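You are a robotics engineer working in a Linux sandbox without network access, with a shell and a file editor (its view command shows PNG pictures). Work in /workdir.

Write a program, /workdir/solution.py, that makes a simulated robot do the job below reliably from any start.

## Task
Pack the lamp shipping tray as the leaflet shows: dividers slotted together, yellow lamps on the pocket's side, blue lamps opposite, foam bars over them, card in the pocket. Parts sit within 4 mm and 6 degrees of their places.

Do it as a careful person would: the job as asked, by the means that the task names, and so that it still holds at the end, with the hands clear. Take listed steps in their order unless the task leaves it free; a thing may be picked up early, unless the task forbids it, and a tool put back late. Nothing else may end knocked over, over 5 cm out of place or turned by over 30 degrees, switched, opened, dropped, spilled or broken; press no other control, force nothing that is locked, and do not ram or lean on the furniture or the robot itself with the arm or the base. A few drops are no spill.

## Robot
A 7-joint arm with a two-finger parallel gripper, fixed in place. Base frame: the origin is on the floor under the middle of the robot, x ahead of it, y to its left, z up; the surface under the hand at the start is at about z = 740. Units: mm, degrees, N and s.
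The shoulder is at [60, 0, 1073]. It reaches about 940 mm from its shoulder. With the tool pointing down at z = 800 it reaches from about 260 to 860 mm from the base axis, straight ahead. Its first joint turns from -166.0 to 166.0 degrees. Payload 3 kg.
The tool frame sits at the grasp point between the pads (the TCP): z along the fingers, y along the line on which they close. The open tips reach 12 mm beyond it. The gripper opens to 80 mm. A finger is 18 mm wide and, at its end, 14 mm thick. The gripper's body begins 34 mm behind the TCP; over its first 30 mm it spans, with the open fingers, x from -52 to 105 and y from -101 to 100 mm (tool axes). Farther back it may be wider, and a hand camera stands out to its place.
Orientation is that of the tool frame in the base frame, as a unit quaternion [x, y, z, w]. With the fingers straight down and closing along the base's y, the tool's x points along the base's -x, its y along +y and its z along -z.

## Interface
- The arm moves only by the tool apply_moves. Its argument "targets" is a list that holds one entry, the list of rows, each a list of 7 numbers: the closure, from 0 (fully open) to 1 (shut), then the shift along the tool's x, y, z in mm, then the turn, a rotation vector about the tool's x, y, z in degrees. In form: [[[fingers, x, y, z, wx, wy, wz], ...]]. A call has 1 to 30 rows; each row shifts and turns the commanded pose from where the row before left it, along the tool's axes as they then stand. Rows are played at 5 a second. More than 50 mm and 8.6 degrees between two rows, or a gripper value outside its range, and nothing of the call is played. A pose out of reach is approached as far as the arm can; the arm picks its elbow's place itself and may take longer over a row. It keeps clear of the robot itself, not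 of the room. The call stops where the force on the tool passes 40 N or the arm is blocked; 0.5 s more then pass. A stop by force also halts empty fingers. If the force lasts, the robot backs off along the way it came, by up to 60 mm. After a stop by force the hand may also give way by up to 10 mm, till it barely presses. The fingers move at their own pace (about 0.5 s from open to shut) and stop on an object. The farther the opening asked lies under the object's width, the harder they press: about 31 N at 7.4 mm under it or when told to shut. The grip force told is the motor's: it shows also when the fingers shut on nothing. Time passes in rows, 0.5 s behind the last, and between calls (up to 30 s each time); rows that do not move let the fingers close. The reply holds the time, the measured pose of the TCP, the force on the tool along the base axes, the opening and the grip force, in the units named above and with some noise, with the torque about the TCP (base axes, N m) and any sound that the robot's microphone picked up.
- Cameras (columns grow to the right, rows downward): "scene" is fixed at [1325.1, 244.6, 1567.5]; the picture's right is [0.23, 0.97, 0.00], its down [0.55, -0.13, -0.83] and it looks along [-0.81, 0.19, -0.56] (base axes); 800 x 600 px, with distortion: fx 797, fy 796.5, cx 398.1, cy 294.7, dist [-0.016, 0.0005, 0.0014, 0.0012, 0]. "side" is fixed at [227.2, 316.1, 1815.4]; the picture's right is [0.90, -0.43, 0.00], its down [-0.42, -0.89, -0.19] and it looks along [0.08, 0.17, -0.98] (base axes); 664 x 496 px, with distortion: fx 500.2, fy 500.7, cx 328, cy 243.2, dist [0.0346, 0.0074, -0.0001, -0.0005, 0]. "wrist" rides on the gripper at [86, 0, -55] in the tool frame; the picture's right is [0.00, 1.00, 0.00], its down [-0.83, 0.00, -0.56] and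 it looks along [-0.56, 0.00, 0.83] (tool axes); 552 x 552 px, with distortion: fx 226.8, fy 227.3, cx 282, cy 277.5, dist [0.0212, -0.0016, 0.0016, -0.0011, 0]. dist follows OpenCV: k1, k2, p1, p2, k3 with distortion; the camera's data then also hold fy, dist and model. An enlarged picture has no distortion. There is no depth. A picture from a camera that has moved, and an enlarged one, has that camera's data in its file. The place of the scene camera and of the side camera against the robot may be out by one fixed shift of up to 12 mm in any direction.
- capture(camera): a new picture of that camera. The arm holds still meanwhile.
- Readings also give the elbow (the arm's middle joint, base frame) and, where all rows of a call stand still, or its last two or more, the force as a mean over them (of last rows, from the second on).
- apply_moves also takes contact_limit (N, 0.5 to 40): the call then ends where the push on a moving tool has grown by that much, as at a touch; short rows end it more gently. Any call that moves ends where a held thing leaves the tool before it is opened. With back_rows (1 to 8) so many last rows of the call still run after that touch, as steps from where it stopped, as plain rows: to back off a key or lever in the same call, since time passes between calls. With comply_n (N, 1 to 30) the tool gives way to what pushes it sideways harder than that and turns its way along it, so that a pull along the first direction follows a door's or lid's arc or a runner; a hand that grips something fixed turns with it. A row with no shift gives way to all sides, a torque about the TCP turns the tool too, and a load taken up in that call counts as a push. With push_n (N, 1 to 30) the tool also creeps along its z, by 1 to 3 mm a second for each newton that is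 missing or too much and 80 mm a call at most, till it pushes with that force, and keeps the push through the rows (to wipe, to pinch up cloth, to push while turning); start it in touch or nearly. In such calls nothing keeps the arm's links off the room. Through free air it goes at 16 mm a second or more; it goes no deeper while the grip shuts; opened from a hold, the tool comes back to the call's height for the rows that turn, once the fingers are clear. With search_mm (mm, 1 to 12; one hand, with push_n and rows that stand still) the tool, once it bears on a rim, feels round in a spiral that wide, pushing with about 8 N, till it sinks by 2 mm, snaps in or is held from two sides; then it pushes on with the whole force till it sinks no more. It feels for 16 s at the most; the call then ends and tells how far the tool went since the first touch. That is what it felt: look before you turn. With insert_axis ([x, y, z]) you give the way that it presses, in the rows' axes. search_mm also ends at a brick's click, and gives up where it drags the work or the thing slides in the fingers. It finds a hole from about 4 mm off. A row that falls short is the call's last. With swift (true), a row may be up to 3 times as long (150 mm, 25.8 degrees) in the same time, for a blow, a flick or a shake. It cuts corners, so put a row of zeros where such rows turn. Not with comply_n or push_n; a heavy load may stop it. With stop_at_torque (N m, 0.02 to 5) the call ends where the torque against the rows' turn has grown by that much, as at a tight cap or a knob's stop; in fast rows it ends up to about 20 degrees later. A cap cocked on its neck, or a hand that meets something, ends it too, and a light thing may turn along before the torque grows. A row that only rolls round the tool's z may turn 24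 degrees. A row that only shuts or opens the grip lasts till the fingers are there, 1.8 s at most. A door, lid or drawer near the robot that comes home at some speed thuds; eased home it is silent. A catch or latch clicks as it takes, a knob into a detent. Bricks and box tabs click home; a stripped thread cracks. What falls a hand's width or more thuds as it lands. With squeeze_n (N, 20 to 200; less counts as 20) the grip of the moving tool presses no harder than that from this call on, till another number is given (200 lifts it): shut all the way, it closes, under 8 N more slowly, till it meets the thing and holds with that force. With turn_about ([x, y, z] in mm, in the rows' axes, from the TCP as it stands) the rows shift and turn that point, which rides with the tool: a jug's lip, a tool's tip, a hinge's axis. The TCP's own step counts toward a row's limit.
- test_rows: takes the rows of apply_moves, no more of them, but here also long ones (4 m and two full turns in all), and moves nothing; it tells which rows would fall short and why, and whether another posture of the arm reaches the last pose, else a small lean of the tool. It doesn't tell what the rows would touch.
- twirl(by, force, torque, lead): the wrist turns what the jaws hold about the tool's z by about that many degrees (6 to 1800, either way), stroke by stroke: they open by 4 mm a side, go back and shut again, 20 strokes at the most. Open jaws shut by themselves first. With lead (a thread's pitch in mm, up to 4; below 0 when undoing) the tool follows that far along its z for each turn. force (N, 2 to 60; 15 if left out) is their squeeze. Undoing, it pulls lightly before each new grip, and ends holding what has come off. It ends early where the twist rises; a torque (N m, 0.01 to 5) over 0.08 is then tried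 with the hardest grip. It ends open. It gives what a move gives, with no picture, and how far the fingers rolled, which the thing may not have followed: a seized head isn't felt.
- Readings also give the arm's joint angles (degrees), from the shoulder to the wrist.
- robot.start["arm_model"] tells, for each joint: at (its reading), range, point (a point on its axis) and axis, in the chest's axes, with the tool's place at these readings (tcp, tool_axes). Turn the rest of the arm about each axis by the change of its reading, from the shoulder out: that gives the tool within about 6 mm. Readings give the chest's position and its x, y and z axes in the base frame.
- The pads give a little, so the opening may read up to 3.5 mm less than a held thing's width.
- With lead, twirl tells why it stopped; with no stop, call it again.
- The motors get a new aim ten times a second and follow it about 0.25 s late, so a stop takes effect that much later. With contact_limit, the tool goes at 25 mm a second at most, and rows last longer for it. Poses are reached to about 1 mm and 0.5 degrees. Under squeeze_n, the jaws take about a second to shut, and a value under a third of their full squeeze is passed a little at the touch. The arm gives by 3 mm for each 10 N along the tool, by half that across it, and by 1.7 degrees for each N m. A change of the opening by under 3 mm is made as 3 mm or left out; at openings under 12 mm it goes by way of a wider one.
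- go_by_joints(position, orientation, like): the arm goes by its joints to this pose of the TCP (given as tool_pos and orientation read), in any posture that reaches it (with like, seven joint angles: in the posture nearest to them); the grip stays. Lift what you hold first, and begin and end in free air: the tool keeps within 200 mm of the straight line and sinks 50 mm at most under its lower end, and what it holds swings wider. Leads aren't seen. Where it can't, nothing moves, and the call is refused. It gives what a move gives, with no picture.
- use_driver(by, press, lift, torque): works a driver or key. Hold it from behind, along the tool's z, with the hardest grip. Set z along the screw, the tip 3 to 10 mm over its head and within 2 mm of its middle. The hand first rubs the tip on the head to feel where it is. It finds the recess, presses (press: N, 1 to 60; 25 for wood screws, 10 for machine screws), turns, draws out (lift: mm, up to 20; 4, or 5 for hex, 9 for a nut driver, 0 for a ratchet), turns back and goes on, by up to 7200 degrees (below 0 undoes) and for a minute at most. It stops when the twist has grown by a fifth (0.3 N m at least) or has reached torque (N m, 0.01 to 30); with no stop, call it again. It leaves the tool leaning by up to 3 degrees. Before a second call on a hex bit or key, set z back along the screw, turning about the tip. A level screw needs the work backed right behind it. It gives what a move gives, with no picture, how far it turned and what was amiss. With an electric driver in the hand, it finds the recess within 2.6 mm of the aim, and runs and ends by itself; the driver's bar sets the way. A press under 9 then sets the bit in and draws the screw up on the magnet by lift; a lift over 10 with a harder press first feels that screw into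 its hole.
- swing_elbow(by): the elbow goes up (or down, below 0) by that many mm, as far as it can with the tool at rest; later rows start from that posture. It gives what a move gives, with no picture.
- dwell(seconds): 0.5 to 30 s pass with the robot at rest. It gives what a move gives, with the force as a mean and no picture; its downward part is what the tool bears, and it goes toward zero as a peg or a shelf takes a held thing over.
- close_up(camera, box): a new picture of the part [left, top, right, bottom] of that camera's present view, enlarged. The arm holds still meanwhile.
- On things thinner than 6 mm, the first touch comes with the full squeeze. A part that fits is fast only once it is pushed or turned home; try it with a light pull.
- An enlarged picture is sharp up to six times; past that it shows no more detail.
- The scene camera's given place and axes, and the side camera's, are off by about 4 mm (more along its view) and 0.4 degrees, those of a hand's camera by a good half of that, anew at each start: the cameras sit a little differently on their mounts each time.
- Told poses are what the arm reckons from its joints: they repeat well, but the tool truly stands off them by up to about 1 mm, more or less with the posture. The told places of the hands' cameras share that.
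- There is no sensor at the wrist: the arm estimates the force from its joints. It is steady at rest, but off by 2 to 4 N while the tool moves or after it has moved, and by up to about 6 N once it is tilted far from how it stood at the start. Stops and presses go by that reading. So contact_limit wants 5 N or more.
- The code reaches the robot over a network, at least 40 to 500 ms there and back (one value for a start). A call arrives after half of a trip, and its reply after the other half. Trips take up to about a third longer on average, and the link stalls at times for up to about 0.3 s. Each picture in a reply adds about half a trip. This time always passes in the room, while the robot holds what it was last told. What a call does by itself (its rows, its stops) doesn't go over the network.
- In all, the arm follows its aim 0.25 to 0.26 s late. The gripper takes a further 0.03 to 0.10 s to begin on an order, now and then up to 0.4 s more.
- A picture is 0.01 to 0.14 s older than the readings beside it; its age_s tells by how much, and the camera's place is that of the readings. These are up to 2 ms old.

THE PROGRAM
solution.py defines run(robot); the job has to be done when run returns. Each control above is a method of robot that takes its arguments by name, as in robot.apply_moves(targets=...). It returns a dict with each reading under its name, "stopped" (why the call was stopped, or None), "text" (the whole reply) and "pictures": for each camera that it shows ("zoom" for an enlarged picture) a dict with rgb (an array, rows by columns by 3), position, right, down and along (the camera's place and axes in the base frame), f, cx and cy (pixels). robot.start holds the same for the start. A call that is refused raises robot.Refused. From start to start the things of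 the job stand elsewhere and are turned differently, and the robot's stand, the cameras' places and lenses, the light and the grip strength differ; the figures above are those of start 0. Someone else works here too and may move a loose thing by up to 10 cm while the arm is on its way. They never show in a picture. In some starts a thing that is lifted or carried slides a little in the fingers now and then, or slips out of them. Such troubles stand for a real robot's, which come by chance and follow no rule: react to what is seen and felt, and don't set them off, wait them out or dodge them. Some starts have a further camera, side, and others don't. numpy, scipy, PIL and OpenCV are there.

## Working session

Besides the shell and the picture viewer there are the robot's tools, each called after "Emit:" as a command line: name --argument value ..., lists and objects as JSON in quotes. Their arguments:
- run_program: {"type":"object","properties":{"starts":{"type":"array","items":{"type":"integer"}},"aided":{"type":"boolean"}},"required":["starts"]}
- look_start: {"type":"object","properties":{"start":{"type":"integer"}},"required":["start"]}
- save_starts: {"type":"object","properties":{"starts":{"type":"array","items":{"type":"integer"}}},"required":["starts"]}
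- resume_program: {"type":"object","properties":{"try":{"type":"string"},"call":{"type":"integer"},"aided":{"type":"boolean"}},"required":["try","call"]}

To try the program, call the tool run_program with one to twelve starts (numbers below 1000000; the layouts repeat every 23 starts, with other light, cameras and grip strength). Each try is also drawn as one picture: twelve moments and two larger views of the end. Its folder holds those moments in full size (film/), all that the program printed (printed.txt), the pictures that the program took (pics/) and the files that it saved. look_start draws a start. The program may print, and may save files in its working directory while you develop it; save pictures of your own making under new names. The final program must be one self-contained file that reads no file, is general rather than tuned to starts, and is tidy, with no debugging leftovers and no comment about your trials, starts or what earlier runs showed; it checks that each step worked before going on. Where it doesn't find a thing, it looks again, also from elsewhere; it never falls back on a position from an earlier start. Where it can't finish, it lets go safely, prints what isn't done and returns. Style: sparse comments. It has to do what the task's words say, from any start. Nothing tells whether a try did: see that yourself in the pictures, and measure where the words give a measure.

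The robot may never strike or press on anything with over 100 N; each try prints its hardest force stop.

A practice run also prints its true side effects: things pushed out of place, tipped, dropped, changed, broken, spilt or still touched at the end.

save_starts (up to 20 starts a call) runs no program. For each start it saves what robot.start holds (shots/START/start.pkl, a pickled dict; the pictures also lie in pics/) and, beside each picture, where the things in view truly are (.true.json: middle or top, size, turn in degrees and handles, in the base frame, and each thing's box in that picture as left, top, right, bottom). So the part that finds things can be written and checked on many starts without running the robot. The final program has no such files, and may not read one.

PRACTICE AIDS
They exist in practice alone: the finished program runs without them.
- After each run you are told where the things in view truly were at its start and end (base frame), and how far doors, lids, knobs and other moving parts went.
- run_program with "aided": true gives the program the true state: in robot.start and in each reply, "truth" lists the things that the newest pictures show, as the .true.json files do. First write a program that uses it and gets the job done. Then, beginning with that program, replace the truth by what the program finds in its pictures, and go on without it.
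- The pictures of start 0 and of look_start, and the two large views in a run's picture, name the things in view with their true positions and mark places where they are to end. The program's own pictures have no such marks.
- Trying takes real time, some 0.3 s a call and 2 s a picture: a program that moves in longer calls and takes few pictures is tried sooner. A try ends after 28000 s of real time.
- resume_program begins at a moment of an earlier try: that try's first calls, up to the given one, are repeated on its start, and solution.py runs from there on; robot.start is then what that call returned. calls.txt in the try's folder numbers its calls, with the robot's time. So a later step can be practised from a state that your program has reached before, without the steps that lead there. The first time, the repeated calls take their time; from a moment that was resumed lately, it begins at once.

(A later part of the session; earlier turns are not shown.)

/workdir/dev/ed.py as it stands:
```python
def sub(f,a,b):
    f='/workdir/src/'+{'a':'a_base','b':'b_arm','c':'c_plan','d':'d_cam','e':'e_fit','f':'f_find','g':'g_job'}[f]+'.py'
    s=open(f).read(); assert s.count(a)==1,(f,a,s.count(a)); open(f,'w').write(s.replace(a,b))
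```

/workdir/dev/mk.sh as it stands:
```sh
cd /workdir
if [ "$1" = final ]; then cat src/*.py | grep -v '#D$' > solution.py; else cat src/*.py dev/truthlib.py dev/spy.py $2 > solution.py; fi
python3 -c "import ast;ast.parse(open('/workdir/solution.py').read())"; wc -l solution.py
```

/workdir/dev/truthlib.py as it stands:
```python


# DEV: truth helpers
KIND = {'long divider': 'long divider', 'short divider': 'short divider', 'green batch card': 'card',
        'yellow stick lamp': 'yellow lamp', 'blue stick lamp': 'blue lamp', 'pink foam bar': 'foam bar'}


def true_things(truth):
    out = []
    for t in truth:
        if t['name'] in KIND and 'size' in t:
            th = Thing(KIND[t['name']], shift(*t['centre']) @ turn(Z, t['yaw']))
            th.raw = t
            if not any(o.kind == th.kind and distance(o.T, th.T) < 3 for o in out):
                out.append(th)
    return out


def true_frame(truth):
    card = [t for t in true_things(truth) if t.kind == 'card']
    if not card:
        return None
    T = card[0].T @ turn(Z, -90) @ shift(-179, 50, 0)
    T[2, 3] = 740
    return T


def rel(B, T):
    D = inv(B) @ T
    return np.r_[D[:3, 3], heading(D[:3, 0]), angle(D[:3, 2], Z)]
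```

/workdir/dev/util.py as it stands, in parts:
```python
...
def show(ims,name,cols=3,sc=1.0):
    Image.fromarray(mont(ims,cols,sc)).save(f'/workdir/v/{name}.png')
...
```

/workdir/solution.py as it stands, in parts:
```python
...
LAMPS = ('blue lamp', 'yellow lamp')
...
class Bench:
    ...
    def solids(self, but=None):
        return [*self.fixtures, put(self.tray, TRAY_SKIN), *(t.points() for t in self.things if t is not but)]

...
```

```bash
cd /workdir && sed -n 1441,1930p solution.py
```

```text
def candidates(kind, views, bench, guesses):
    """The guesses that hold up in a fit, best first, each with the views that it was fitted in."""
    fits, solids = [], cKDTree(np.vstack(bench.solids()))

    def borne(T):
        points = put(T, SKINS[kind])
        height, level = points[:, 2].min() - bench.top, abs(T[2, :3]).max() > .97
        return height > (-13 if kind in LAMPS else -7) and ((height < 12 and level) or solids.query(points)[0].min() < 15)

    for T in guesses:
        near = best_views(kind, views, T)
        f = refine(kind, near, T, bench)
        if f.edges > .3 and f.colour > .2 and borne(f.T):
            fits.append((f, near))
    return sorted(fits, key=lambda pair: -pair[0].score)


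def find_front(views, frame):
    """The y of the bench's front edge."""
    edge = np.array(line((-400, 0, 0), (400, 0, 0), step=10))
    ys = np.arange(-420, -180, .5)
    return ys[np.argmax(edge_score([edge] * len(views), views, np.array([frame @ shift(y=y) for y in ys]), .5))]


def map_clutter(views, bench):
    """Points that unknown things may take up: those through which no view sees the bare bench."""
    heights = np.arange(0, 121, 8)
    points = area_points(6, heights)
    bare, other, solids = 0, 0, bench.solids() + bench.sheets
    for view in views:
        light = blur(view.logs(.07)[..., 1], 1.)
        plain = ((view.colours[..., COLOURS.index('grey')] > .5) & (light > -.6) & (light < .3)
                 & (blur(np.linalg.norm(view.thin_edges, axis=2), 1.5) < .06))
        known = grown(np.any([view.outline(solid) for solid in solids], axis=0), 7)
        v, u, seen = view.locate(view.project(put(bench.T, points)))
        bare, other = bare + (seen & (plain & ~known)[v, u]), other + (seen & ~(plain | known)[v, u])
    taken = ((bare == 0) & (other > 1) & (points[:, 1] > bench.front + 6))
    taken = np.cumprod(taken.reshape(len(np.arange(*BENCH_AREA[0], 6)), -1, len(heights)), axis=2) > 0
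    taken[..., 1:] = binary_opening(taken[..., 1:], np.ones((3, 3, 1)))
    points = put(bench.T, points[taken.ravel()] * [1, 1, .6] + 4 * Z)
    return points[cKDTree(np.vstack(solids)[:, :2]).query(points[:, :2])[0] > 9]


# ---------------------------------------------------------------- the job

LOOKOUTS = ((-110, 60), (-330, 60), (-330, -170), (-110, -170), (110, -170), (330, -170), (230, 10))
FURTHER_LOOKOUTS = ((460, 60), (460, -170), (250, -90), (80, 120), (0, -70), (-160, -20), (-290, -100),
                    (-260, 130), (-520, 60), (-520, -170))
BENCH_TOP = 740.
TRIES_PER_PART = 16
TRAY_VIEWS = ((0, 25), (330, -20), (270, 0), (225, -20), (180, 25))
NUDGES = ((0, 0), (-2.5, 0), (2.5, 0), (-5, 0), (0, 2), (0, -2), (5, 0))


def surroundings(kind, T, margin):
    return put(T, corners(np.add(SIZE[kind], 2 * margin)))


def way_out(grasp):
    """The direction in which the open hand leaves a part: as steeply up as the fingers allow."""
    closing = grasp[:3, 1]
    return unit(Z - closing[2] * closing) if abs(closing[2]) < .8 else -grasp[:3, 2]


class Job:
    def __init__(self, robot):
        self.robot, self.arm = robot, Arm(robot)
        self.camera = HandCamera(self.arm)
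        self.bench = None
        self.lookouts, self.aside, self.first_views = {}, 0, []
        self.held = None

    # ------------------------------------------------------------ getting about

    def travel(self, goal, load=None):
        poses = Room(self.bench).route(self.arm.T, goal, max(self.arm.width, 80 * (1 - self.arm.closure)), load)
        if poses is None:
            raise Trouble('no free way')
        stopped = self.arm.follow(poses)
        if stopped:
            raise Trouble(stopped)
        self.arm.lift_elbow()

    def unwind(self):
        """Turning the hand on its side can leave the arm wound up against its joints' limits."""
        arm = self.arm
        if arm.wound:
            arm.move(raised(arm.T, self.bench.top + 380 - arm.T[2, 3]))
            arm.unwind(self.lookout(-60, -170, 450))

    def lookout(self, x, y, height):
        B, room = self.bench.T, Room(self.bench)
        eye = put(B, (x + self.aside, y, height))
        for back in range(0, 400, 20):
            T = self.camera.tool_pose(eye - back * unit((eye - SHOULDER) * [1, 1, 0]), heading(B[:3, 0]) + 270, 10)
            if posture(T) and room.clearance(T, 0) > 15:
                break
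        return T

    def overview(self, spots=LOOKOUTS, height=380):
        """Pictures of the whole bench from above."""
        self.arm.closure = 1.
        if spots not in self.lookouts:
            self.lookouts[spots] = [self.lookout(x, y, height) for x, y in spots]
        views = []
        for T in self.lookouts[spots]:
            self.travel(T)
            self.arm.settle(T)
            views.append(self.camera.take())
        return views

    # ------------------------------------------------------------ looking

    def sight_tray(self):
        """The tray as a fixed camera sees it; the arm moves aside if it hides the tray."""
        pictures = self.robot.start['pictures']
        for swing in (-40, 80, -40, None):
            for name in ('scene', 'side'):
                found = name in pictures and find_tray(View(pictures[name], Camera()), BENCH_TOP)
                if found and found.edges > .5 and found.colour > .4:
                    return found.T
            if swing is not None:
                self.arm.move(shift(*SHOULDER) @ turn(Z, swing) @ shift(*-SHOULDER) @ self.arm.T)
                pictures = {name: self.robot.capture(camera=name)['pictures'][name] for name in pictures}
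        raise Trouble('no tray in sight')

    def leaflets(self, views):
        """The sheets that lean behind the tray and behind the neighbouring places."""
        turns, sheets = np.array([turn(Z, a) for a in range(-24, 25, 4)]), []
        for x in (0, -700, 700):
            points = lattice(span(x - 250, x + 250, 12), span(110, 280, 12), [0])
            found = find_fixture('leaflet', views, self.bench.T, points, turns, 12)
            if found.edges > .3 and found.colour > .35:
                sheets.append(put(found.T @ LEAFLET_LEAN, box_points((-212, 0, -2), (212, 299, 2), 8)))
            elif x == 0:
                raise Trouble('no leaflet in sight')
        return sheets

    def holder(self, kind, views):
        points = area_points(8)
        beside_tray = points[(abs(points[:, :2]) > (150, 110)).any(axis=1)]
        found = find_fixture(kind, views, self.bench.T, beside_tray, yaws(90), 8)
        if found.edges < .25:
            raise Trouble(f'no {kind} in sight')
        return found.T

    def measure_tray(self, wide):
        """Looks at the tray from all sides, which also tells how the hand camera sits."""
        B, views = self.bench.T, []
        for azimuth, lean in TRAY_VIEWS:
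            azimuth += heading(B[:3, 0])
            sight = (fingers_down(azimuth, lean) @ turn(Y, -20))[:3, 2]
            T = self.camera.tool_pose(put(B, (0, 0, RIM)) - 230 * sight, azimuth, lean)
            if np.isfinite(Room(self.bench).price(T, 0)):
                self.travel(T)
                views.append(self.camera.take(put(B, corners((250, 175, 0)) + (0, 0, RIM))))
        T, misfit = calibrate(wide + views, B)
        if len(views) < 3 or misfit > 1.2:
            raise Trouble('the tray could not be measured')
        return T, max((T, T @ turn(Z, 180)), key=lambda F: judge('pocket', views, F, .7).score)

    def explore(self):
        if self.bench:
            self.lookouts, self.aside = {}, RANDOM.uniform(-60, 60)
        self.bench = bench = Bench(self.sight_tray())
        views = self.overview()
        self.camera.learn_grey(views, put(bench.T, lattice(span(-400, 400, 10), span(-250, 130, 10), [0])))
        bench.T = bench.tray = fit('tray', views, bench.T, on_bench(10, 1.5), slacks=(8, 4, 1.5)).T
        bench.sheets = self.leaflets(views)
        bench.T, bench.tray = self.measure_tray(views)
        bench.front = find_front(views, bench.T)
        bench.stand, bench.rack = self.holder('stand', views), self.holder('rack', views)
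        bench.fixtures = [put(bench.stand, box_points((-84.5, -70, 0), (84.5, 70, 6))),
                          put(bench.stand, box_points((-82, -26, 0), (82, 26, 30))),
                          put(bench.rack, box_points((-58, -118, 0), (58, 118, 34)))]
        self.take_stock(views)
        self.first_views = views

    def missing(self, kind):
        return len(PLACES[kind]) - sum(thing.kind == kind for thing in self.bench.things)

    def unexplained(self, kind, views):
        bench = self.bench
        known = [(SHAPES[t.kind].colour, t.points()) for t in bench.things if t.kind == kind]
        known += [('wood', put(bench.tray, corners((240, 156, RIM)) + RIM / 2 * Z)),
                  ('wood', put(bench.stand, corners((170, 141, 6)) + 3 * Z))]
        return [view.without(known) for view in views]

    def enlist(self, kind, fits, least):
        for f, near in sorted(fits, key=lambda pair: -pair[0].score):
            if f.edges > least and self.missing(kind) and not claimed(kind, f.T, self.bench):
                self.bench.things.append(Thing(kind, f.T, near[:3]))

    def find(self, kind, views, earlier=()):
        """Finds the parts of a kind: first those that rest level, then any that have tumbled."""
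        bench, rest = self.bench, self.unexplained(kind, views)
        poses = resting_guesses(kind, rest, bench)
        fits = candidates(kind, views, bench, best_guesses(kind, rest, poses, self.missing(kind) + 4, 25))
        self.enlist(kind, fits, .45)
        if kind == 'short divider' and earlier and self.missing(kind):
            views = list(map(View.since, views, earlier))
        for _ in range(self.missing(kind)):
            rest = self.unexplained(kind, views)
            rest = list(map(View.since, rest, earlier)) or rest
            if kind in LAMPS:
                poses = tumbled_lamps(kind, rest, bench.T)
            else:
                poses = tumbled_boards(kind, straight_edges(rest, bench.T))
                poses = np.concatenate([poses, resting_guesses(kind, rest, bench)])
            poses = poses[(poses @ np.c_[.9 * corners(SIZE[kind]), np.ones(8)].T)[:, 2].min(axis=1) > bench.top - 10]
            fits += candidates(kind, views, bench, best_guesses(kind, rest, poses, 10))
            self.enlist(kind, fits, .45)
            if not self.missing(kind):
                break
        self.enlist(kind, fits, .38)

    def take_stock(self, views):
        """Finds every part that is not in its place yet."""
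        bench = self.bench
        loose = [thing for kind in PLACES for thing in bench.loose(kind)]
        bench.things = [thing for thing in bench.things if thing not in loose]
        for kind in filter(self.missing, PLACES):
            self.find(kind, views, self.first_views)
        bench.clutter = map_clutter(views, bench)
        if any(map(self.missing, PLACES)):
            further = self.overview(FURTHER_LOOKOUTS, 320)
            for kind in filter(self.missing, PLACES):
                self.find(kind, further)
            bench.clutter = map_clutter(views, bench)

    def nearby(self, kind, view, T, but=None):
        """Fits of such a part where the view shows one resting near T."""
        poses = resting_guesses(kind, [view], self.bench)
        poses = poses[np.linalg.norm(poses[:, :3, 3] - T[:3, 3], axis=1) < 120]
        return [f for f, _ in candidates(kind, [view], self.bench, best_guesses(kind, [view], poses, 3, 25))
                if f.edges > .4 and not claimed(kind, f.T, self.bench, but)]

    def look_again(self, thing, view):
        """Corrects a part's pose from a new view; tells whether it is still about where it was."""
        kind, bench = thing.kind, self.bench
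        stays = refine(kind, [view] + thing.views[:2], thing.T, bench)
        here = judge(kind, [view], stays.T, .4 if thing.tilt < 6 else .8)
        if kind == 'foam bar' or here.edges < .4:
            for f in self.nearby(kind, view, thing.T, thing):
                if f.score > here.score + .04 and apart(kind, f.T, stays.T) > 5:
                    thing.T, thing.views = f.T, [view]
                    return False
        if here.edges < .3:
            raise Trouble(f'the {kind} is not where it was')
        close = apart(kind, stays.T, thing.T) < 8
        thing.T = stays.T
        thing.views.insert(0, view)
        return close

    # ------------------------------------------------------------ handling

    def choose(self, kind):
        bench, near, best = self.bench, self.arm.T, Plan()
        things = list(filter(bench.over_tray, bench.loose(kind))) or bench.loose(kind)
        if not things:
            raise Trouble(f'no {kind} in sight')
        for thing in things:
            best = plan_packing(Room(bench, thing), thing, near, under=best.cost) or best
        if best.cost > 110:
            for thing in things:
                plan = plan_regrasp(bench, thing, near)
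                if plan.cost + 40 < best.cost:
                    best = plan
        for planner, thing in itertools.product((plan_clearing, plan_slide), things):
            best = best or planner(bench, thing, near)
        if not best:
            raise Trouble(f'no {kind} within reach')
        return best

    def approach(self, plan):
        """Brings the open hand close to the part; tells whether the part is still there."""
        arm, thing, hold = self.arm, plan.thing, plan.hold
        grasp = plan.source @ hold.G
        out = way_out(grasp)
        near = next(d for d in range(8, 200, 3) if gap(thing.points(), moved(grasp, d * out), hand_boxes(0)[5:7]) > 8)
        arm.closure = 1 - hold.approach / 80
        self.travel(moved(grasp, (near + 50) * out))
        for step in range(2):
            if not self.look_again(thing, self.camera.take(surroundings(thing.kind, thing.T, 12) if step else None)):
                if step:
                    arm.move(moved(arm.T, 50 * out))
                return False
            plan.source = nearest_twin(thing.kind, thing.T, plan.source)
            goal = moved(plan.source @ hold.G, near * out)
            if not step:
                self.reach(goal, out, 3)
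            arm.settle(goal)
        return True

    def reach(self, goal, out, within, step=4.):
        """Feels its way towards a part and backs out if it is held up; tells whether it touched."""
        arm = self.arm
        touched = arm.feel(goal, 8, step)
        if distance(arm.T, goal) > within:
            arm.move(moved(arm.T, 50 * out))
            raise Trouble('something is in the way of the hand')
        return touched

    def holding(self, hold):
        least = hold.shut - 3 if hold.shut else max(.7, hold.width - 4)
        return least < self.arm.width < hold.width + 2.5 and self.arm.squeeze > 5

    def pick(self, plan):
        """Takes the part off the bench; gives the tool's pose in the part's frame."""
        arm, thing, hold = self.arm, plan.thing, plan.hold
        grasp = plan.source @ hold.G
        out = way_out(grasp)
        if not Room(self.bench, thing).carries(plan):
            arm.move(moved(arm.T, 40 * out))
            raise Trouble(f'no free way for the {thing.kind}')
        touched = self.reach(grasp, out, max(3, hold.short), 1.2 if hold.short else 3)
        if touched and not hold.short:
            arm.move(moved(arm.T, out))
        arm.grip(hold.shut)
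        off = put(inv(grasp), arm.T[:3, 3])
        if not self.holding(hold):
            arm.grip(hold.approach)
            arm.move(moved(arm.T, 60 * out))
            raise Trouble(f'the fingers missed the {thing.kind}')
        self.bench.things.remove(thing)
        self.held = plan
        plan.G = hold.G @ shift(off[0], 0, off[2])
        arm.feel(raised(arm.T, 10), 15)
        return plan.G

    def check_hold(self, plan, G):
        """Measures how the part sits in the fingers now."""
        kind, tool = plan.thing.kind, self.arm.T
        if not self.holding(plan.hold):
            raise Trouble(f'the {kind} slipped out')
        if kind not in LAMPS:
            return G
        T = tool @ inv(G)
        view = self.camera.take(surroundings(kind, T, 10))
        before, now = judge(kind, [view], T), fit(kind, [view], T, (2, 0, 4, 0, 4, 0), tool)
        if now.edges > max(.4, before.edges + .04) and angle(now.T[:3, 2], T[:3, 2]) > 4:
            return inv(now.T) @ tool
        return G

    def lower(self, plan, G):
        """Feels the held part down into its place or onto the bench."""
        arm, kind = self.arm, plan.thing.kind
        seat = raised(plan.target, -DROP.get(kind, 0)) if plan.final else plan.target
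        room = Room(self.bench)
        end = next((d for d in range(-3, 19, 2)
                    if room.clearance(raised(seat, d + plan.hold.short) @ G, plan.hold.release) > 1.5), 18)
        if not plan.final:
            arm.settle(raised(seat, 45) @ G)
            arm.feel(raised(seat, max(end, -1.5)) @ G, 7, 1.6)
            return seat
        for x, y in NUDGES:
            aim = seat @ shift(np.copysign(1, G[0, 3]) * x, y)
            if kind == 'card':
                aside = -3.4 * self.bench.tray[:3, 1]
                arm.settle(moved(raised(aim, ENTRY[kind]), aside) @ G)
                arm.feel(moved(raised(aim, 45), aside) @ G)
                arm.feel(raised(aim, 43) @ G)
            else:
                arm.settle(raised(aim, ENTRY[kind]) @ G)
            arm.feel(raised(aim, end) @ G, 8, 3)
            height = (arm.T @ inv(G))[2, 3] - seat[2, 3]
            if not self.holding(plan.hold):
                raise Trouble(f'the {kind} slipped out')
            if height < max(ENTERED[kind], end + 2):
                return seat
            arm.move(raised(aim, ENTRY[kind]) @ G)
        raise Trouble(f'the {kind} does not go in')

    def let_go(self, plan):
        arm = self.arm
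        arm.grip(plan.hold.release)
        self.held = None
        out = way_out(arm.T)
        arm.feel(moved(arm.T, 22 * out), 10)
        arm.move(moved(arm.T, 55 * out))

    def press_home(self, grasp):
        """Presses on a divider that was let go too high, as when it had sagged in the fingers."""
        arm, touch = self.arm, raised(grasp, 15)
        arm.grip(0)
        arm.feel(raised(touch, -3), 12, 2)
        height = arm.T[2, 3] - touch[2, 3]
        arm.move(raised(touch, 70))
        if height > 6:
            raise Trouble('the divider is not down')

    def confirm(self, plan, T):
        """Looks whether the part lies as it should."""
        kind, bench = plan.thing.kind, self.bench
        view = self.camera.take(surroundings(kind, T, 60 if plan.hold.slides else 25))
        fits = [refine(kind, [view], T @ shift(x), bench) for x in ((0, -54, 54) if kind == 'foam bar' else (0,))]
        found = max(fits + (self.nearby(kind, view, T) if plan.hold.slides else []), key=lambda f: f.score)
        if plan.final and distance(found.T, T) < 40:
            seated = fit(kind, [view], T, on_bench(1, .7), slacks=(1, .3), doubt=.01)
            if kind in PLATES or seated.edges > found.edges - (.15 if kind in LAMPS else .08):
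                found = seated
        if found.edges < .25:
            raise Trouble(f'the {kind} is not where it was put')
        bench.things.append(Thing(kind, found.T, [] if plan.final else [view]))

    def slide(self, plan):
        """Presses the fingertips on the part and draws it over the bench."""
        arm, G = self.arm, plan.hold.G
        start = plan.source @ G
        arm.feel(raised(start, -3), 6, 2)
        rise = arm.T[2, 3] - start[2, 3]
        stuck = rise > 6 or arm.follow(blend(arm.T, raised(plan.target @ G, rise), 10, 5), push_n=8)
        arm.move(raised(arm.T, 70))
        if stuck:
            raise Trouble(f'the {plan.thing.kind} does not slide')
        self.bench.things.remove(plan.thing)

    def advance(self, kind):
        """Moves one part of this kind into the tray, or to where it can be taken better."""
        plan = self.choose(kind)
        kind = plan.thing.kind
        try:
            if not self.approach(plan):
                return
            if plan.hold.slides:
                self.slide(plan)
                return self.confirm(plan, plan.target)
            G = self.pick(plan)
        except Trouble:
            self.bench.failed_grasps.append(plan.source @ plan.hold.G)
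            raise
        self.travel(plan.above @ G, (kind, G))
        seat = self.lower(plan, self.check_hold(plan, G))
        high = distance(self.arm.T, seat @ G) > 5
        self.let_go(plan)
        if high and plan.final and kind in DIVIDERS:
            self.press_home(seat @ G)
        self.confirm(plan, seat)

    def free_hand(self):
        """Puts back whatever is still held, or else sets it down where it is."""
        plan = self.held
        if plan and self.holding(plan.hold):
            plan.target, plan.final = plan.source, False
            try:
                self.travel(plan.above @ plan.G, (plan.thing.kind, plan.G))
                self.lower(plan, plan.G)
            except Trouble:
                self.arm.feel(raised(self.arm.T, self.bench.top + 15 - self.arm.T[2, 3]))
            self.let_go(plan)
        self.held = None
        self.arm.feel(raised(self.arm.T, 25), 12)

    def undone(self):
        """The kind of each part that is still to be packed, in the leaflet's order."""
        return [kind for kind in PLACES for _ in (self.bench.vacant(kind) if self.bench else PLACES[kind])]

    def run(self):
        tries, upset = collections.Counter(), False
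        while (undone := self.undone()) and tries[len(undone)] < TRIES_PER_PART:
            tries[len(undone)] += 1
            try:
                if self.bench:
                    self.unwind()
                if not self.first_views:
                    self.explore()
                elif upset:
                    self.take_stock(self.overview())
                upset = False
                if undone := self.undone():
                    self.advance(undone[0])
            except (Trouble, self.robot.Refused) as trouble:
                print('Looking again:', trouble)
                upset = True
                self.free_hand()
        self.arm.move(raised(self.arm.T, 100))


def run(robot):
    job = Job(robot)
    job.run()
    undone = ', '.join(f'{n} x {kind}' for kind, n in collections.Counter(job.undone()).items())
    print(f'Not packed: {undone}' if undone else 'The tray is packed.')
```

```bash
cd /workdir && awk 'length>120{print FILENAME": "FNR": "length}' solution.py; grep -n -i -E 'dbg|spy|truth|#D|open\(|import os|pickle' solution.py; python3 -m pyflakes solution.py 2>&1 | head; grep -n "height > (-13" src/f_find.py
```

```text
solution.py: 1449: 122
python3.13: No module named pyflakes
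211:        return height > (-13 if kind in LAMPS else -7) and ((height < 12 and level) or solids.query(points)[0].min() < 15)
```

```bash
cd /workdir && python3 - <<'E'
import sys
sys.path.insert(0,'/workdir/dev')
from ed import sub
sub('f', """        return height > (-13 if kind in LAMPS else -7) and ((height < 12 and level) or solids.query(points)[0].min() < 15)
""", """        propped = solids.query(points)[0].min() < 15
        return height > (-13 if kind in LAMPS else -7) and ((height < 12 and level) or propped)
""")
E
sh dev/mk.sh final; awk 'length>120{print FILENAME": "FNR": "length}' solution.py; python3 -c "import solution"; cp solution.py bak/final_ctx9b.py; rm -rf __pycache__; md5sum solution.py
```

```text
1925 solution.py
cbb9bd7ab966582e36d0c55bd9f33106  solution.py
```

Emit:
run_program --starts '[100,101,102,103]'

```text
start 100: the program ran to its end; ended at 1026 s after 616 calls; force stops 0; side effects: none; picture: runs/036_start100/film.png
truly, at the start (base frame, mm): long divider middle [774.0, 122.0, 765.0], turned 39.0 degrees; short divider middle [709.0, 239.0, 771.0], turned 45.0 degrees; short divider middle [732.0, 216.0, 771.0], turned 45.0 degrees; short divider middle [755.0, 192.0, 771.0], turned 45.0 degrees; green batch card middle [685.0, 262.0, 783.0], turned 45.0 degrees; yellow stick lamp middle [284.0, 564.0, 797.0], turned -60.0 degrees; yellow stick lamp middle [590.0, 611.0, 797.0], turned -108.0 degrees; yellow stick lamp middle [541.0, 296.0, 797.0], turned 141.0 degrees; yellow stick lamp middle [517.0, 658.0, 772.0], turned 125.0 degrees; pink foam bar middle [379.0, 324.0, 749.0], turned -56.0 degrees; blue stick lamp middle [359.0, 675.0, 797.0], turned -68.0 degrees; blue stick lamp middle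 [422.0, 403.0, 797.0], turned -143.0 degrees; blue stick lamp middle [175.0, 558.0, 797.0], turned -84.0 degrees; blue stick lamp middle [459.0, 783.0, 797.0], turned -116.0 degrees; pink foam bar middle [587.0, 137.0, 749.0], turned -46.0 degrees
truly, at the end (base frame, mm): long divider middle [594.0, 424.0, 799.0], turned 135.0 degrees; short divider middle [632.0, 386.0, 799.0], turned -135.0 degrees; short divider middle [594.0, 424.0, 799.0], turned 45.0 degrees; short divider middle [556.0, 462.0, 799.0], turned 45.0 degrees; green batch card middle [498.0, 408.0, 802.0], turned 135.0 degrees; yellow stick lamp middle [590.0, 382.0, 803.0], turned 83.0 degrees; yellow stick lamp middle [628.0, 344.0, 803.0], turned -65.0 degrees; yellow stick lamp middle [513.0, 458.0, 803.0], turned 142.0 degrees; yellow stick lamp middle [552.0, 420.0, 803.0], turned -15.0 degrees; pink foam bar middle [571.0, 401.0, 833.0], turned -44.0 degrees; blue stick lamp middle [598.0, 468.0, 803.0], turned -149.0 degrees; blue stick lamp middle [561.0, 505.0, 803.0], turned -143.0 degrees; blue stick lamp middle [636.0, 428.0, 803.0], turned -84.0 degrees; blue stick lamp middle [675.0, 390.0, 803.0], turned -71.0 degrees; pink foam bar middle [617.0, 448.0, 833.0], turned -45.0 degrees; lamp shipping tray middle [591.0, 422.0, 775.0], turned -45.0 degrees
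Looking again: stopped in row 5: the held thing left the tool; the commanded pose is now the measured one
Looking again: the yellow lamp is not where it was
The tray is packed.

start 101: the program ran to its end; ended at 748 s after 405 calls; force stops 0; side effects: none; picture: runs/036_start101/film.png
truly, at the start (base frame, mm): long divider middle [740.0, 146.0, 765.0], turned 46.0 degrees; short divider middle [673.0, 274.0, 771.0], turned 45.0 degrees; short divider middle [697.0, 251.0, 771.0], turned 45.0 degrees; short divider middle [720.0, 228.0, 771.0], turned 45.0 degrees; green batch card middle [650.0, 298.0, 783.0], turned 45.0 degrees; yellow stick lamp middle [564.0, 613.0, 797.0], turned 126.0 degrees; yellow stick lamp middle [534.0, 668.0, 797.0], turned -81.0 degrees; yellow stick lamp middle [388.0, 748.0, 797.0], turned 2.0 degrees; yellow stick lamp middle [480.0, 718.0, 797.0], turned 72.0 degrees; pink foam bar middle [398.0, 317.0, 749.0], turned -41.0 degrees; blue stick lamp middle [201.0, 603.0, 797.0], turned 44.0 degrees; blue stick lamp middle [219.0, 485.0, 797.0], turned 110.0 degrees; blue stick lamp middle [299.0, 451.0, 797.0], turned -158.0 degrees; blue stick lamp middle [275.0, 656.0, 797.0], turned 179.0 degrees; pink foam bar middle [468.0, 355.0, 749.0], turned -45.0 degrees; remote middle [716.0, 41.0, 748.0], turned -48.0 degrees
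truly, at the end (base frame, mm): long divider middle [559.0, 459.0, 799.0], turned 135.0 degrees; short divider middle [598.0, 422.0, 799.0], turned 45.0 degrees; short divider middle [559.0, 459.0, 799.0], turned 45.0 degrees; short divider middle [522.0, 498.0, 799.0], turned 45.0 degrees; green batch card middle [464.0, 442.0, 802.0], turned 135.0 degrees; yellow stick lamp middle [479.0, 493.0, 803.0], turned 126.0 degrees; yellow stick lamp middle [516.0, 455.0, 803.0], turned -35.0 degrees; yellow stick lamp middle [593.0, 378.0, 803.0], turned 47.0 degrees; yellow stick lamp middle [554.0, 417.0, 803.0], turned 120.0 degrees; pink foam bar middle [583.0, 482.0, 833.0], turned -45.0 degrees; blue stick lamp middle [525.0, 540.0, 803.0], turned 44.0 degrees; blue stick lamp middle [640.0, 426.0, 803.0], turned 65.0 degrees; blue stick lamp middle [563.0, 502.0, 803.0], turned -157.0 degrees; blue stick lamp middle [602.0, 464.0, 803.0], turned 180.0 degrees; pink foam bar middle [536.0, 436.0, 833.0], turned 135.0 degrees; lamp shipping tray middle [556.0, 457.0, 775.0], turned -45.0 degrees
The tray is packed.

start 102: the program ran to its end; ended at 686 s after 386 calls; force stops 0; side effects: none; picture: runs/036_start102/film.png
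truly, at the start (base frame, mm): long divider middle [740.0, 221.0, 765.0], turned 49.0 degrees; short divider middle [638.0, 310.0, 771.0], turned 45.0 degrees; short divider middle [661.0, 286.0, 771.0], turned 45.0 degrees; short divider middle [684.0, 263.0, 771.0], turned 45.0 degrees; green batch card middle [614.0, 333.0, 783.0], turned 45.0 degrees; yellow stick lamp middle [394.0, 787.0, 797.0], turned 14.0 degrees; yellow stick lamp middle [186.0, 551.0, 797.0], turned -154.0 degrees; yellow stick lamp middle [367.0, 624.0, 805.0], turned -45.0 degrees; yellow stick lamp middle [592.0, 624.0, 797.0], turned -97.0 degrees; pink foam bar middle [379.0, 316.0, 749.0], turned -45.0 degrees; blue stick lamp middle [235.0, 438.0, 797.0], turned 173.0 degrees; blue stick lamp middle [212.0, 701.0, 797.0], turned -1.0 degrees; blue stick lamp middle [138.0, 616.0, 797.0], turned -4.0 degrees; blue stick lamp middle [509.0, 670.0, 797.0], turned -114.0 degrees; pink foam bar middle [442.0, 369.0, 749.0], turned 136.0 degrees; remote middle [680.0, 76.0, 748.0], turned -48.0 degrees
truly, at the end (base frame, mm): long divider middle [524.0, 494.0, 799.0], turned 135.0 degrees; short divider middle [562.0, 455.0, 799.0], turned 46.0 degrees; short divider middle [524.0, 495.0, 799.0], turned 45.0 degrees; short divider middle [485.0, 532.0, 799.0], turned 45.0 degrees; green batch card middle [429.0, 476.0, 802.0], turned 135.0 degrees; yellow stick lamp middle [558.0, 413.0, 803.0], turned 44.0 degrees; yellow stick lamp middle [482.0, 490.0, 803.0], turned -154.0 degrees; yellow stick lamp middle [444.0, 528.0, 803.0], turned -45.0 degrees; yellow stick lamp middle [520.0, 453.0, 803.0], turned -143.0 degrees; pink foam bar middle [548.0, 517.0, 833.0], turned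 -45.0 degrees; blue stick lamp middle [605.0, 461.0, 803.0], turned 113.0 degrees; blue stick lamp middle [567.0, 499.0, 803.0], turned 0.0 degrees; blue stick lamp middle [490.0, 574.0, 803.0], turned -3.0 degrees; blue stick lamp middle [529.0, 537.0, 803.0], turned 141.0 degrees; pink foam bar middle [502.0, 470.0, 833.0], turned 135.0 degrees; lamp shipping tray middle [522.0, 492.0, 775.0], turned -45.0 degrees
The tray is packed.

start 103: the program ran to its end; ended at 676 s after 392 calls; force stops 0; side effects: none; picture: runs/036_start103/film.png
truly, at the start (base frame, mm): long divider middle [744.0, -322.0, 765.0], turned 8.0 degrees; short divider middle [720.0, -182.0, 771.0], turned 0.0 degrees; short divider middle [720.0, -215.0, 771.0], turned 0.0 degrees; short divider middle [720.0, -248.0, 771.0], turned 0.0 degrees; green batch card middle [720.0, -149.0, 783.0], turned 0.0 degrees; yellow stick lamp middle [586.0, 174.0, 797.0], turned 145.0 degrees; yellow stick lamp middle [650.0, 178.0, 797.0], turned 27.0 degrees; yellow stick lamp middle [895.0, 178.0, 797.0], turned 124.0 degrees; yellow stick lamp middle [702.0, 394.0, 797.0], turned -62.0 degrees; pink foam bar middle [557.0, 24.0, 749.0], turned -99.0 degrees; blue stick lamp middle [554.0, 345.0, 797.0], turned -13.0 degrees; blue stick lamp middle [626.0, 382.0, 797.0], turned 117.0 degrees; blue stick lamp middle [870.0, 362.0, 797.0], turned -176.0 degrees; blue stick lamp middle [792.0, 361.0, 797.0], turned -90.0 degrees; pink foam bar middle [639.0, 30.0, 749.0], turned -90.0 degrees
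truly, at the end (base frame, mm): long divider middle [770.0, 30.0, 799.0], turned 90.0 degrees; short divider middle [770.0, 30.0, 799.0], turned 0.0 degrees; short divider middle [771.0, -24.0, 799.0], turned 0.0 degrees; short divider middle [771.0, 84.0, 799.0], turned 0.0 degrees; green batch card middle [692.0, 86.0, 802.0], turned 90.0 degrees; yellow stick lamp middle [737.0, 111.0, 803.0], turned 146.0 degrees; yellow stick lamp middle [737.0, 58.0, 803.0], turned 26.0 degrees; yellow stick lamp middle [737.0, 3.0, 803.0], turned -176.0 degrees; yellow stick lamp middle [736.0, -51.0, 803.0], turned -62.0 degrees; pink foam bar middle [804.0, 30.0, 833.0], turned -90.0 degrees; blue stick lamp middle [803.0, 111.0, 803.0], turned -13.0 degrees; blue stick lamp middle [803.0, 3.0, 803.0], turned 117.0 degrees; blue stick lamp middle [803.0, -51.0, 803.0], turned -131.0 degrees; blue stick lamp middle [803.0, 57.0, 803.0], turned 15.0 degrees; pink foam bar middle [737.0, 31.0, 833.0], turned 90.0 degrees; lamp shipping tray middle [766.0, 30.0, 775.0], turned -90.0 degrees
The tray is packed.
```

View /workdir/runs/036_start100/film.png

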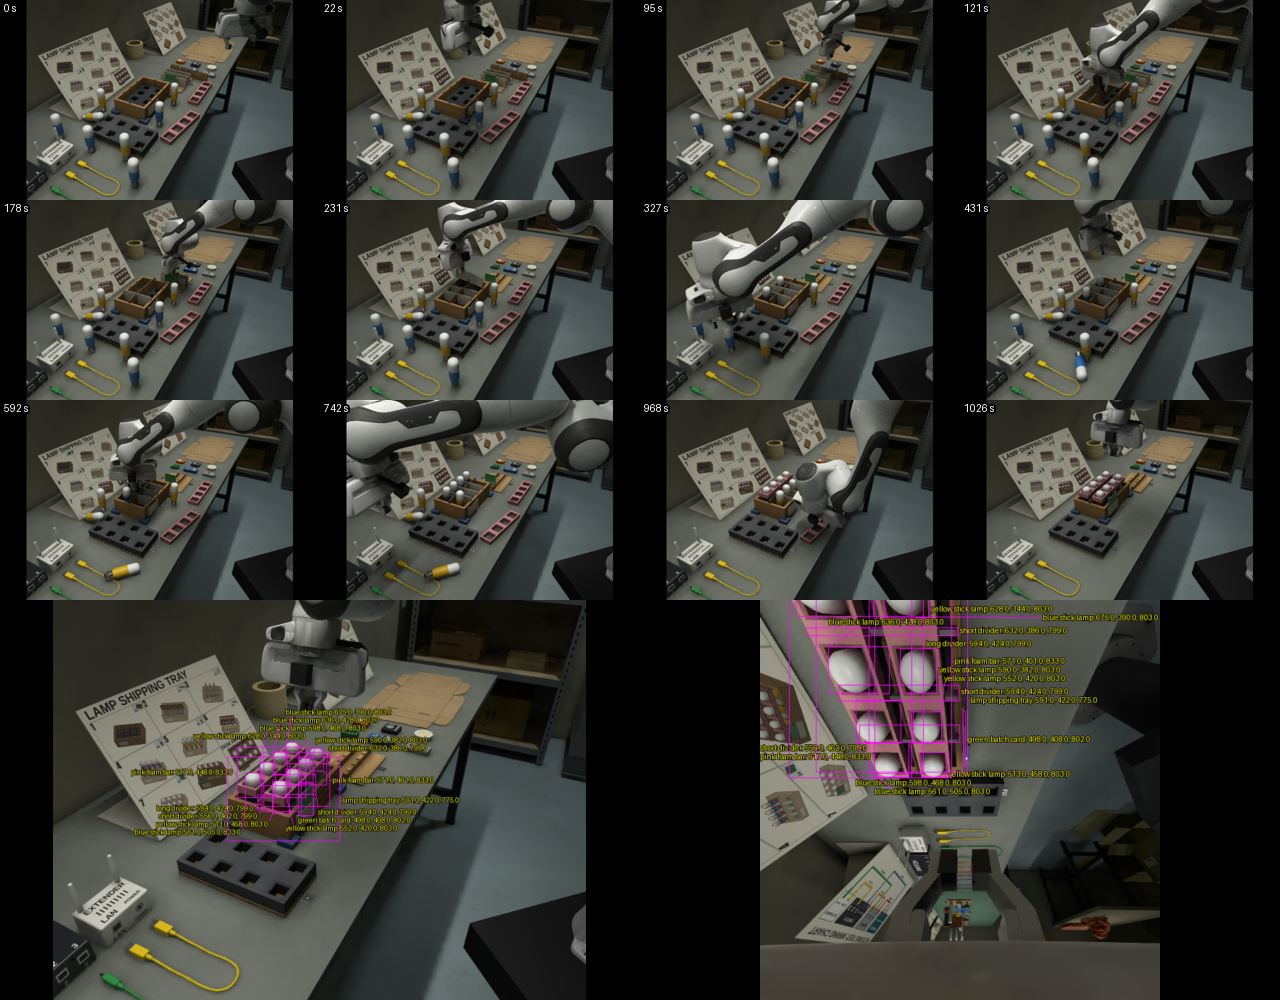

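```bash
cd /workdir/runs/036_start100 && ls && ls pics | wc -l && grep -n -i -E 'left the tool|stopped' calls.txt | head; sed -n 1,3p calls.txt; awk '{print}' calls.txt | sed -n 185,300p | cut -c1-110
```

```text
calls.txt
film
film.png
pics
printed.txt
solution.py
226
1 5.8 s apply_moves
2 6.7 s apply_moves
3 7.5 s apply_moves
185 326.7 s apply_moves
186 327.5 s apply_moves
187 328.4 s apply_moves
188 329.2 s apply_moves
189 329.3 s close_up
190 330.4 s apply_moves
191 331.3 s apply_moves
192 332.1 s apply_moves
193 335.6 s apply_moves
194 336.8 s apply_moves
195 338.1 s apply_moves
196 339.4 s apply_moves
197 341.5 s apply_moves
198 346.6 s apply_moves
199 347.4 s apply_moves
200 348.2 s apply_moves
201 349.1 s apply_moves
202 349.2 s capture
203 351.6 s apply_moves
204 352.4 s apply_moves
205 353.2 s apply_moves
206 354.1 s apply_moves
207 354.2 s capture
208 356.1 s apply_moves
209 357.0 s apply_moves
210 357.8 s apply_moves
211 358.6 s apply_moves
212 358.8 s capture
213 361.1 s apply_moves
214 361.9 s apply_moves
215 362.8 s apply_moves
216 363.6 s apply_moves
217 363.8 s capture
218 366.1 s apply_moves
219 366.9 s apply_moves
220 367.8 s apply_moves
221 368.6 s apply_moves
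222 368.8 s capture
223 371.1 s apply_moves
224 371.9 s apply_moves
225 372.8 s apply_moves
226 373.6 s apply_moves
227 373.8 s capture
228 375.9 s apply_moves
229 376.7 s apply_moves
230 377.6 s apply_moves
231 378.4 s apply_moves
232 378.6 s capture
233 409.8 s apply_moves
234 410.8 s apply_moves
235 411.6 s apply_moves
236 412.5 s apply_moves
237 412.6 s capture
238 414.5 s apply_moves
239 415.4 s apply_moves
240 416.2 s apply_moves
241 417.1 s apply_moves
242 417.2 s capture
243 419.5 s apply_moves
244 420.4 s apply_moves
245 421.2 s apply_moves
246 422.1 s apply_moves
247 422.2 s capture
248 424.5 s apply_moves
249 425.4 s apply_moves
250 426.2 s apply_moves
251 427.1 s apply_moves
252 427.2 s capture
253 428.9 s apply_moves
254 429.8 s apply_moves
255 430.6 s apply_moves
256 431.4 s apply_moves
257 431.6 s capture
258 433.7 s apply_moves
259 434.5 s apply_moves
260 435.5 s apply_moves
261 436.3 s apply_moves
262 436.4 s capture
263 438.6 s apply_moves
264 439.4 s apply_moves
265 440.3 s apply_moves
266 441.1 s apply_moves
267 441.2 s capture
268 443.2 s apply_moves
269 444.0 s apply_moves
270 444.9 s apply_moves
271 445.7 s apply_moves
272 445.8 s capture
273 448.2 s apply_moves
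274 449.0 s apply_moves
275 450.0 s apply_moves
276 451.0 s apply_moves
277 451.1 s capture
278 453.0 s apply_moves
279 453.9 s apply_moves
280 454.7 s apply_moves
281 455.6 s apply_moves
282 455.7 s capture
283 473.7 s apply_moves
284 473.8 s capture
285 477.3 s apply_moves
286 478.2 s apply_moves
287 479.0 s apply_moves
288 479.9 s apply_moves
289 480.0 s close_up
290 481.1 s apply_moves
291 481.9 s apply_moves
292 482.8 s apply_moves
293 486.5 s apply_moves
294 487.7 s apply_moves
295 488.9 s apply_moves
296 495.6 s apply_moves
297 501.3 s apply_moves
298 501.4 s close_up
299 502.7 s apply_moves
300 503.6 s apply_moves
```

```bash
cd /workdir/runs/036_start100 && sed -n 300,400p calls.txt | grep -E 'capture|close_up' | tr '\n' ';'; echo; ls pics | grep png | sed -n 50,95p | tr '\n' ' '; cat /workdir/dev/mont.py; sed -n 1,40p /workdir/dev/util.py
```

```text
306 512.1 s close_up;310 531.3 s capture;313 535.9 s close_up;318 548.3 s close_up;326 561.9 s close_up;328 565.4 s capture;333 571.5 s close_up;341 585.5 s close_up;349 596.6 s close_up;351 604.0 s capture;356 610.2 s close_up;364 623.5 s close_up;370 632.3 s close_up;372 638.0 s capture;376 646.2 s capture;381 651.1 s capture;386 655.7 s capture;392 661.7 s capture;398 667.9 s capture;
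296_wrist.png 301_wrist.png 306_wrist.png 311_wrist.png 317_wrist.png 319_wrist.png 325_zoom.png 334_zoom.png 343_zoom.png 348_wrist.png 351_zoom.png 356_zoom.png 365_zoom.png 367_wrist.png 372_zoom.png 380_zoom.png 389_zoom.png 391_wrist.png 396_zoom.png 405_zoom.png 411_zoom.png 413_wrist.png 417_wrist.png 422_wrist.png 427_wrist.png 434_wrist.png 440_wrist.png 445_wrist.png 450_wrist.png 456_wrist.png 461_wrist.png 466_wrist.png 471_wrist.png 476_wrist.png 481_wrist.png 486_wrist.png 491_wrist.png 497_wrist.png 502_wrist.png 504_wrist.png 509_zoom.png 518_zoom.png 526_zoom.png 528_wrist.png 531_zoom.png 541_zoom.png import pickle,sys,numpy as np,cv2
from PIL import Image
def mont(ims,cols,sc=1.0):
    ims=[cv2.resize(i,None,fx=sc,fy=sc,interpolation=cv2.INTER_AREA if sc<1 else cv2.INTER_CUBIC) for i in ims]
    h=max(i.shape[0] for i in ims);w=max(i.shape[1] for i in ims)
    rows=(len(ims)+cols-1)//cols
    o=np.zeros((rows*h,cols*w,3),np.uint8)
    for k,i in enumerate(ims):
        o[k//cols*h:k//cols*h+i.shape[0],k%cols*w:k%cols*w+i.shape[1]]=i
    return o
if __name__=='__main__':
    for g in range(4):
        ims=[]
        for s in range(g*6,g*6+6):
            st=pickle.load(open(f'shots/{s}/start.pkl','rb'))
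            im=st['pictures']['scene']['rgb'].copy()
            cv2.putText(im,str(s),(10,40),0,1.2,(255,255,0),2)
            ims.append(im)
        Image.fromarray(mont(ims,3,0.8)).save(f'v/scene{g}.png')
    for s in range(40):
        st=pickle.load(open(f'shots/{s}/start.pkl','rb'))
        print(s,st['tool_pos'],st['orientation'],st['chest position'],st['joint angles'],{c:(p['position'].tolist(),p['rgb'].shape[:2],p['f']) for c,p in st['pictures'].items() if c!='wrist'}, st['pictures']['wrist']['f'],st['pictures']['wrist']['rgb'].shape)
import pickle,numpy as np,cv2,sys
from PIL import Image
sys.path.insert(0,'/workdir/dev')
from mont import mont
def load(f):
    d=pickle.load(open(f,'rb'))
    if 'png' in d: d['rgb']=cv2.imdecode(np.frombuffer(d['png'],np.uint8),1)[...,::-1].copy()
    return d
def show(ims,name,cols=3,sc=1.0):
    Image.fromarray(mont(ims,cols,sc)).save(f'/workdir/v/{name}.png')
from scipy.spatial.transform import Rotation as Rot
class Cam0:
    def __init__(s,d,fix=np.zeros(6)):
        s.rgb=d['rgb']; R=np.array([d['right'],d['down'],d['along']],float)
        u,_,vt=np.linalg.svd(R); R=u@vt
        s.p=np.array(d['position'],float)+R.T@fix[:3]
        s.R=Rot.from_rotvec(fix[3:],degrees=True).as_matrix().T@R
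        s.f=d['f']; s.fy=d.get('fy',d['f']); s.cx=d['cx']; s.cy=d['cy']; s.dist=np.array(d.get('dist',[0]*5),float)
    def project(s,P):
        q=(np.asarray(P,float)-s.p)@s.R.T
        x,y=q[...,0]/q[...,2],q[...,1]/q[...,2]
        k1,k2,p1,p2,k3=s.dist; r=x*x+y*y; g=1+r*(k1+r*(k2+r*k3))
        return np.stack([s.cx+s.f*(x*g+2*p1*x*y+p2*(r+2*x*x)), s.cy+s.fy*(y*g+p1*(r+2*y*y)+2*p2*x*y)],-1)
    def plane(s,O,ex,ey,xr,yr,res):
        xs=np.arange(xr[0],xr[1],res); ys=np.arange(yr[1],yr[0],-res)
        P=np.array(O,float)+xs[None,:,None]*np.array(ex,float)+ys[:,None,None]*np.array(ey,float)
        uv=s.project(P).astype(np.float32)
        return cv2.remap(s.rgb,uv[...,0],uv[...,1],cv2.INTER_CUBIC)
def grid(im,xr,yr,res,step=10):
    im=im.copy()
    for x in np.arange(np.ceil(xr[0]/step)*step,xr[1],step):
        u=int(round((x-xr[0])/res)); cv2.line(im,(u,0),(u,8),(0,255,255),1); cv2.putText(im,f'{x:.0f}',(u-10,20),0,.35,(0,255,255),1)
        for y in np.arange(np.ceil(yr[0]/step)*step,yr[1],step):
            v=int(round((yr[1]-y)/res)); cv2.circle(im,(u,v),1,(0,255,255),-1)
    for y in np.arange(np.ceil(yr[0]/step)*step,yr[1],step):
        v=int(round((yr[1]-y)/res)); cv2.putText(im,f'{y:.0f}',(2,v+4),0,.35,(0,255,255),1)
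    return im
```

```bash
cd /workdir/runs/036_start100 && python3 - <<'E'
import sys,glob,numpy as np,cv2
sys.path.insert(0,'/workdir/dev')
from util import show
from PIL import Image
fs=sorted(glob.glob('pics/*.png'))
sel=[f for f in fs if 317<=int(f.split('/')[1][:3])<=396]
print(sel)
ims=[]
for f in sel[:12]:
    im=cv2.resize(np.array(Image.open(f).convert('RGB')),(400,400)); cv2.putText(im,f[5:],(5,20),0,.6,(255,255,0),2); ims.append(im)
show(ims,'k100',4)
E
```

```text
['pics/317_wrist.png', 'pics/319_wrist.png', 'pics/325_zoom.png', 'pics/334_zoom.png', 'pics/343_zoom.png', 'pics/348_wrist.png', 'pics/351_zoom.png', 'pics/356_zoom.png', 'pics/365_zoom.png', 'pics/367_wrist.png', 'pics/372_zoom.png', 'pics/380_zoom.png', 'pics/389_zoom.png', 'pics/391_wrist.png', 'pics/396_zoom.png']
```

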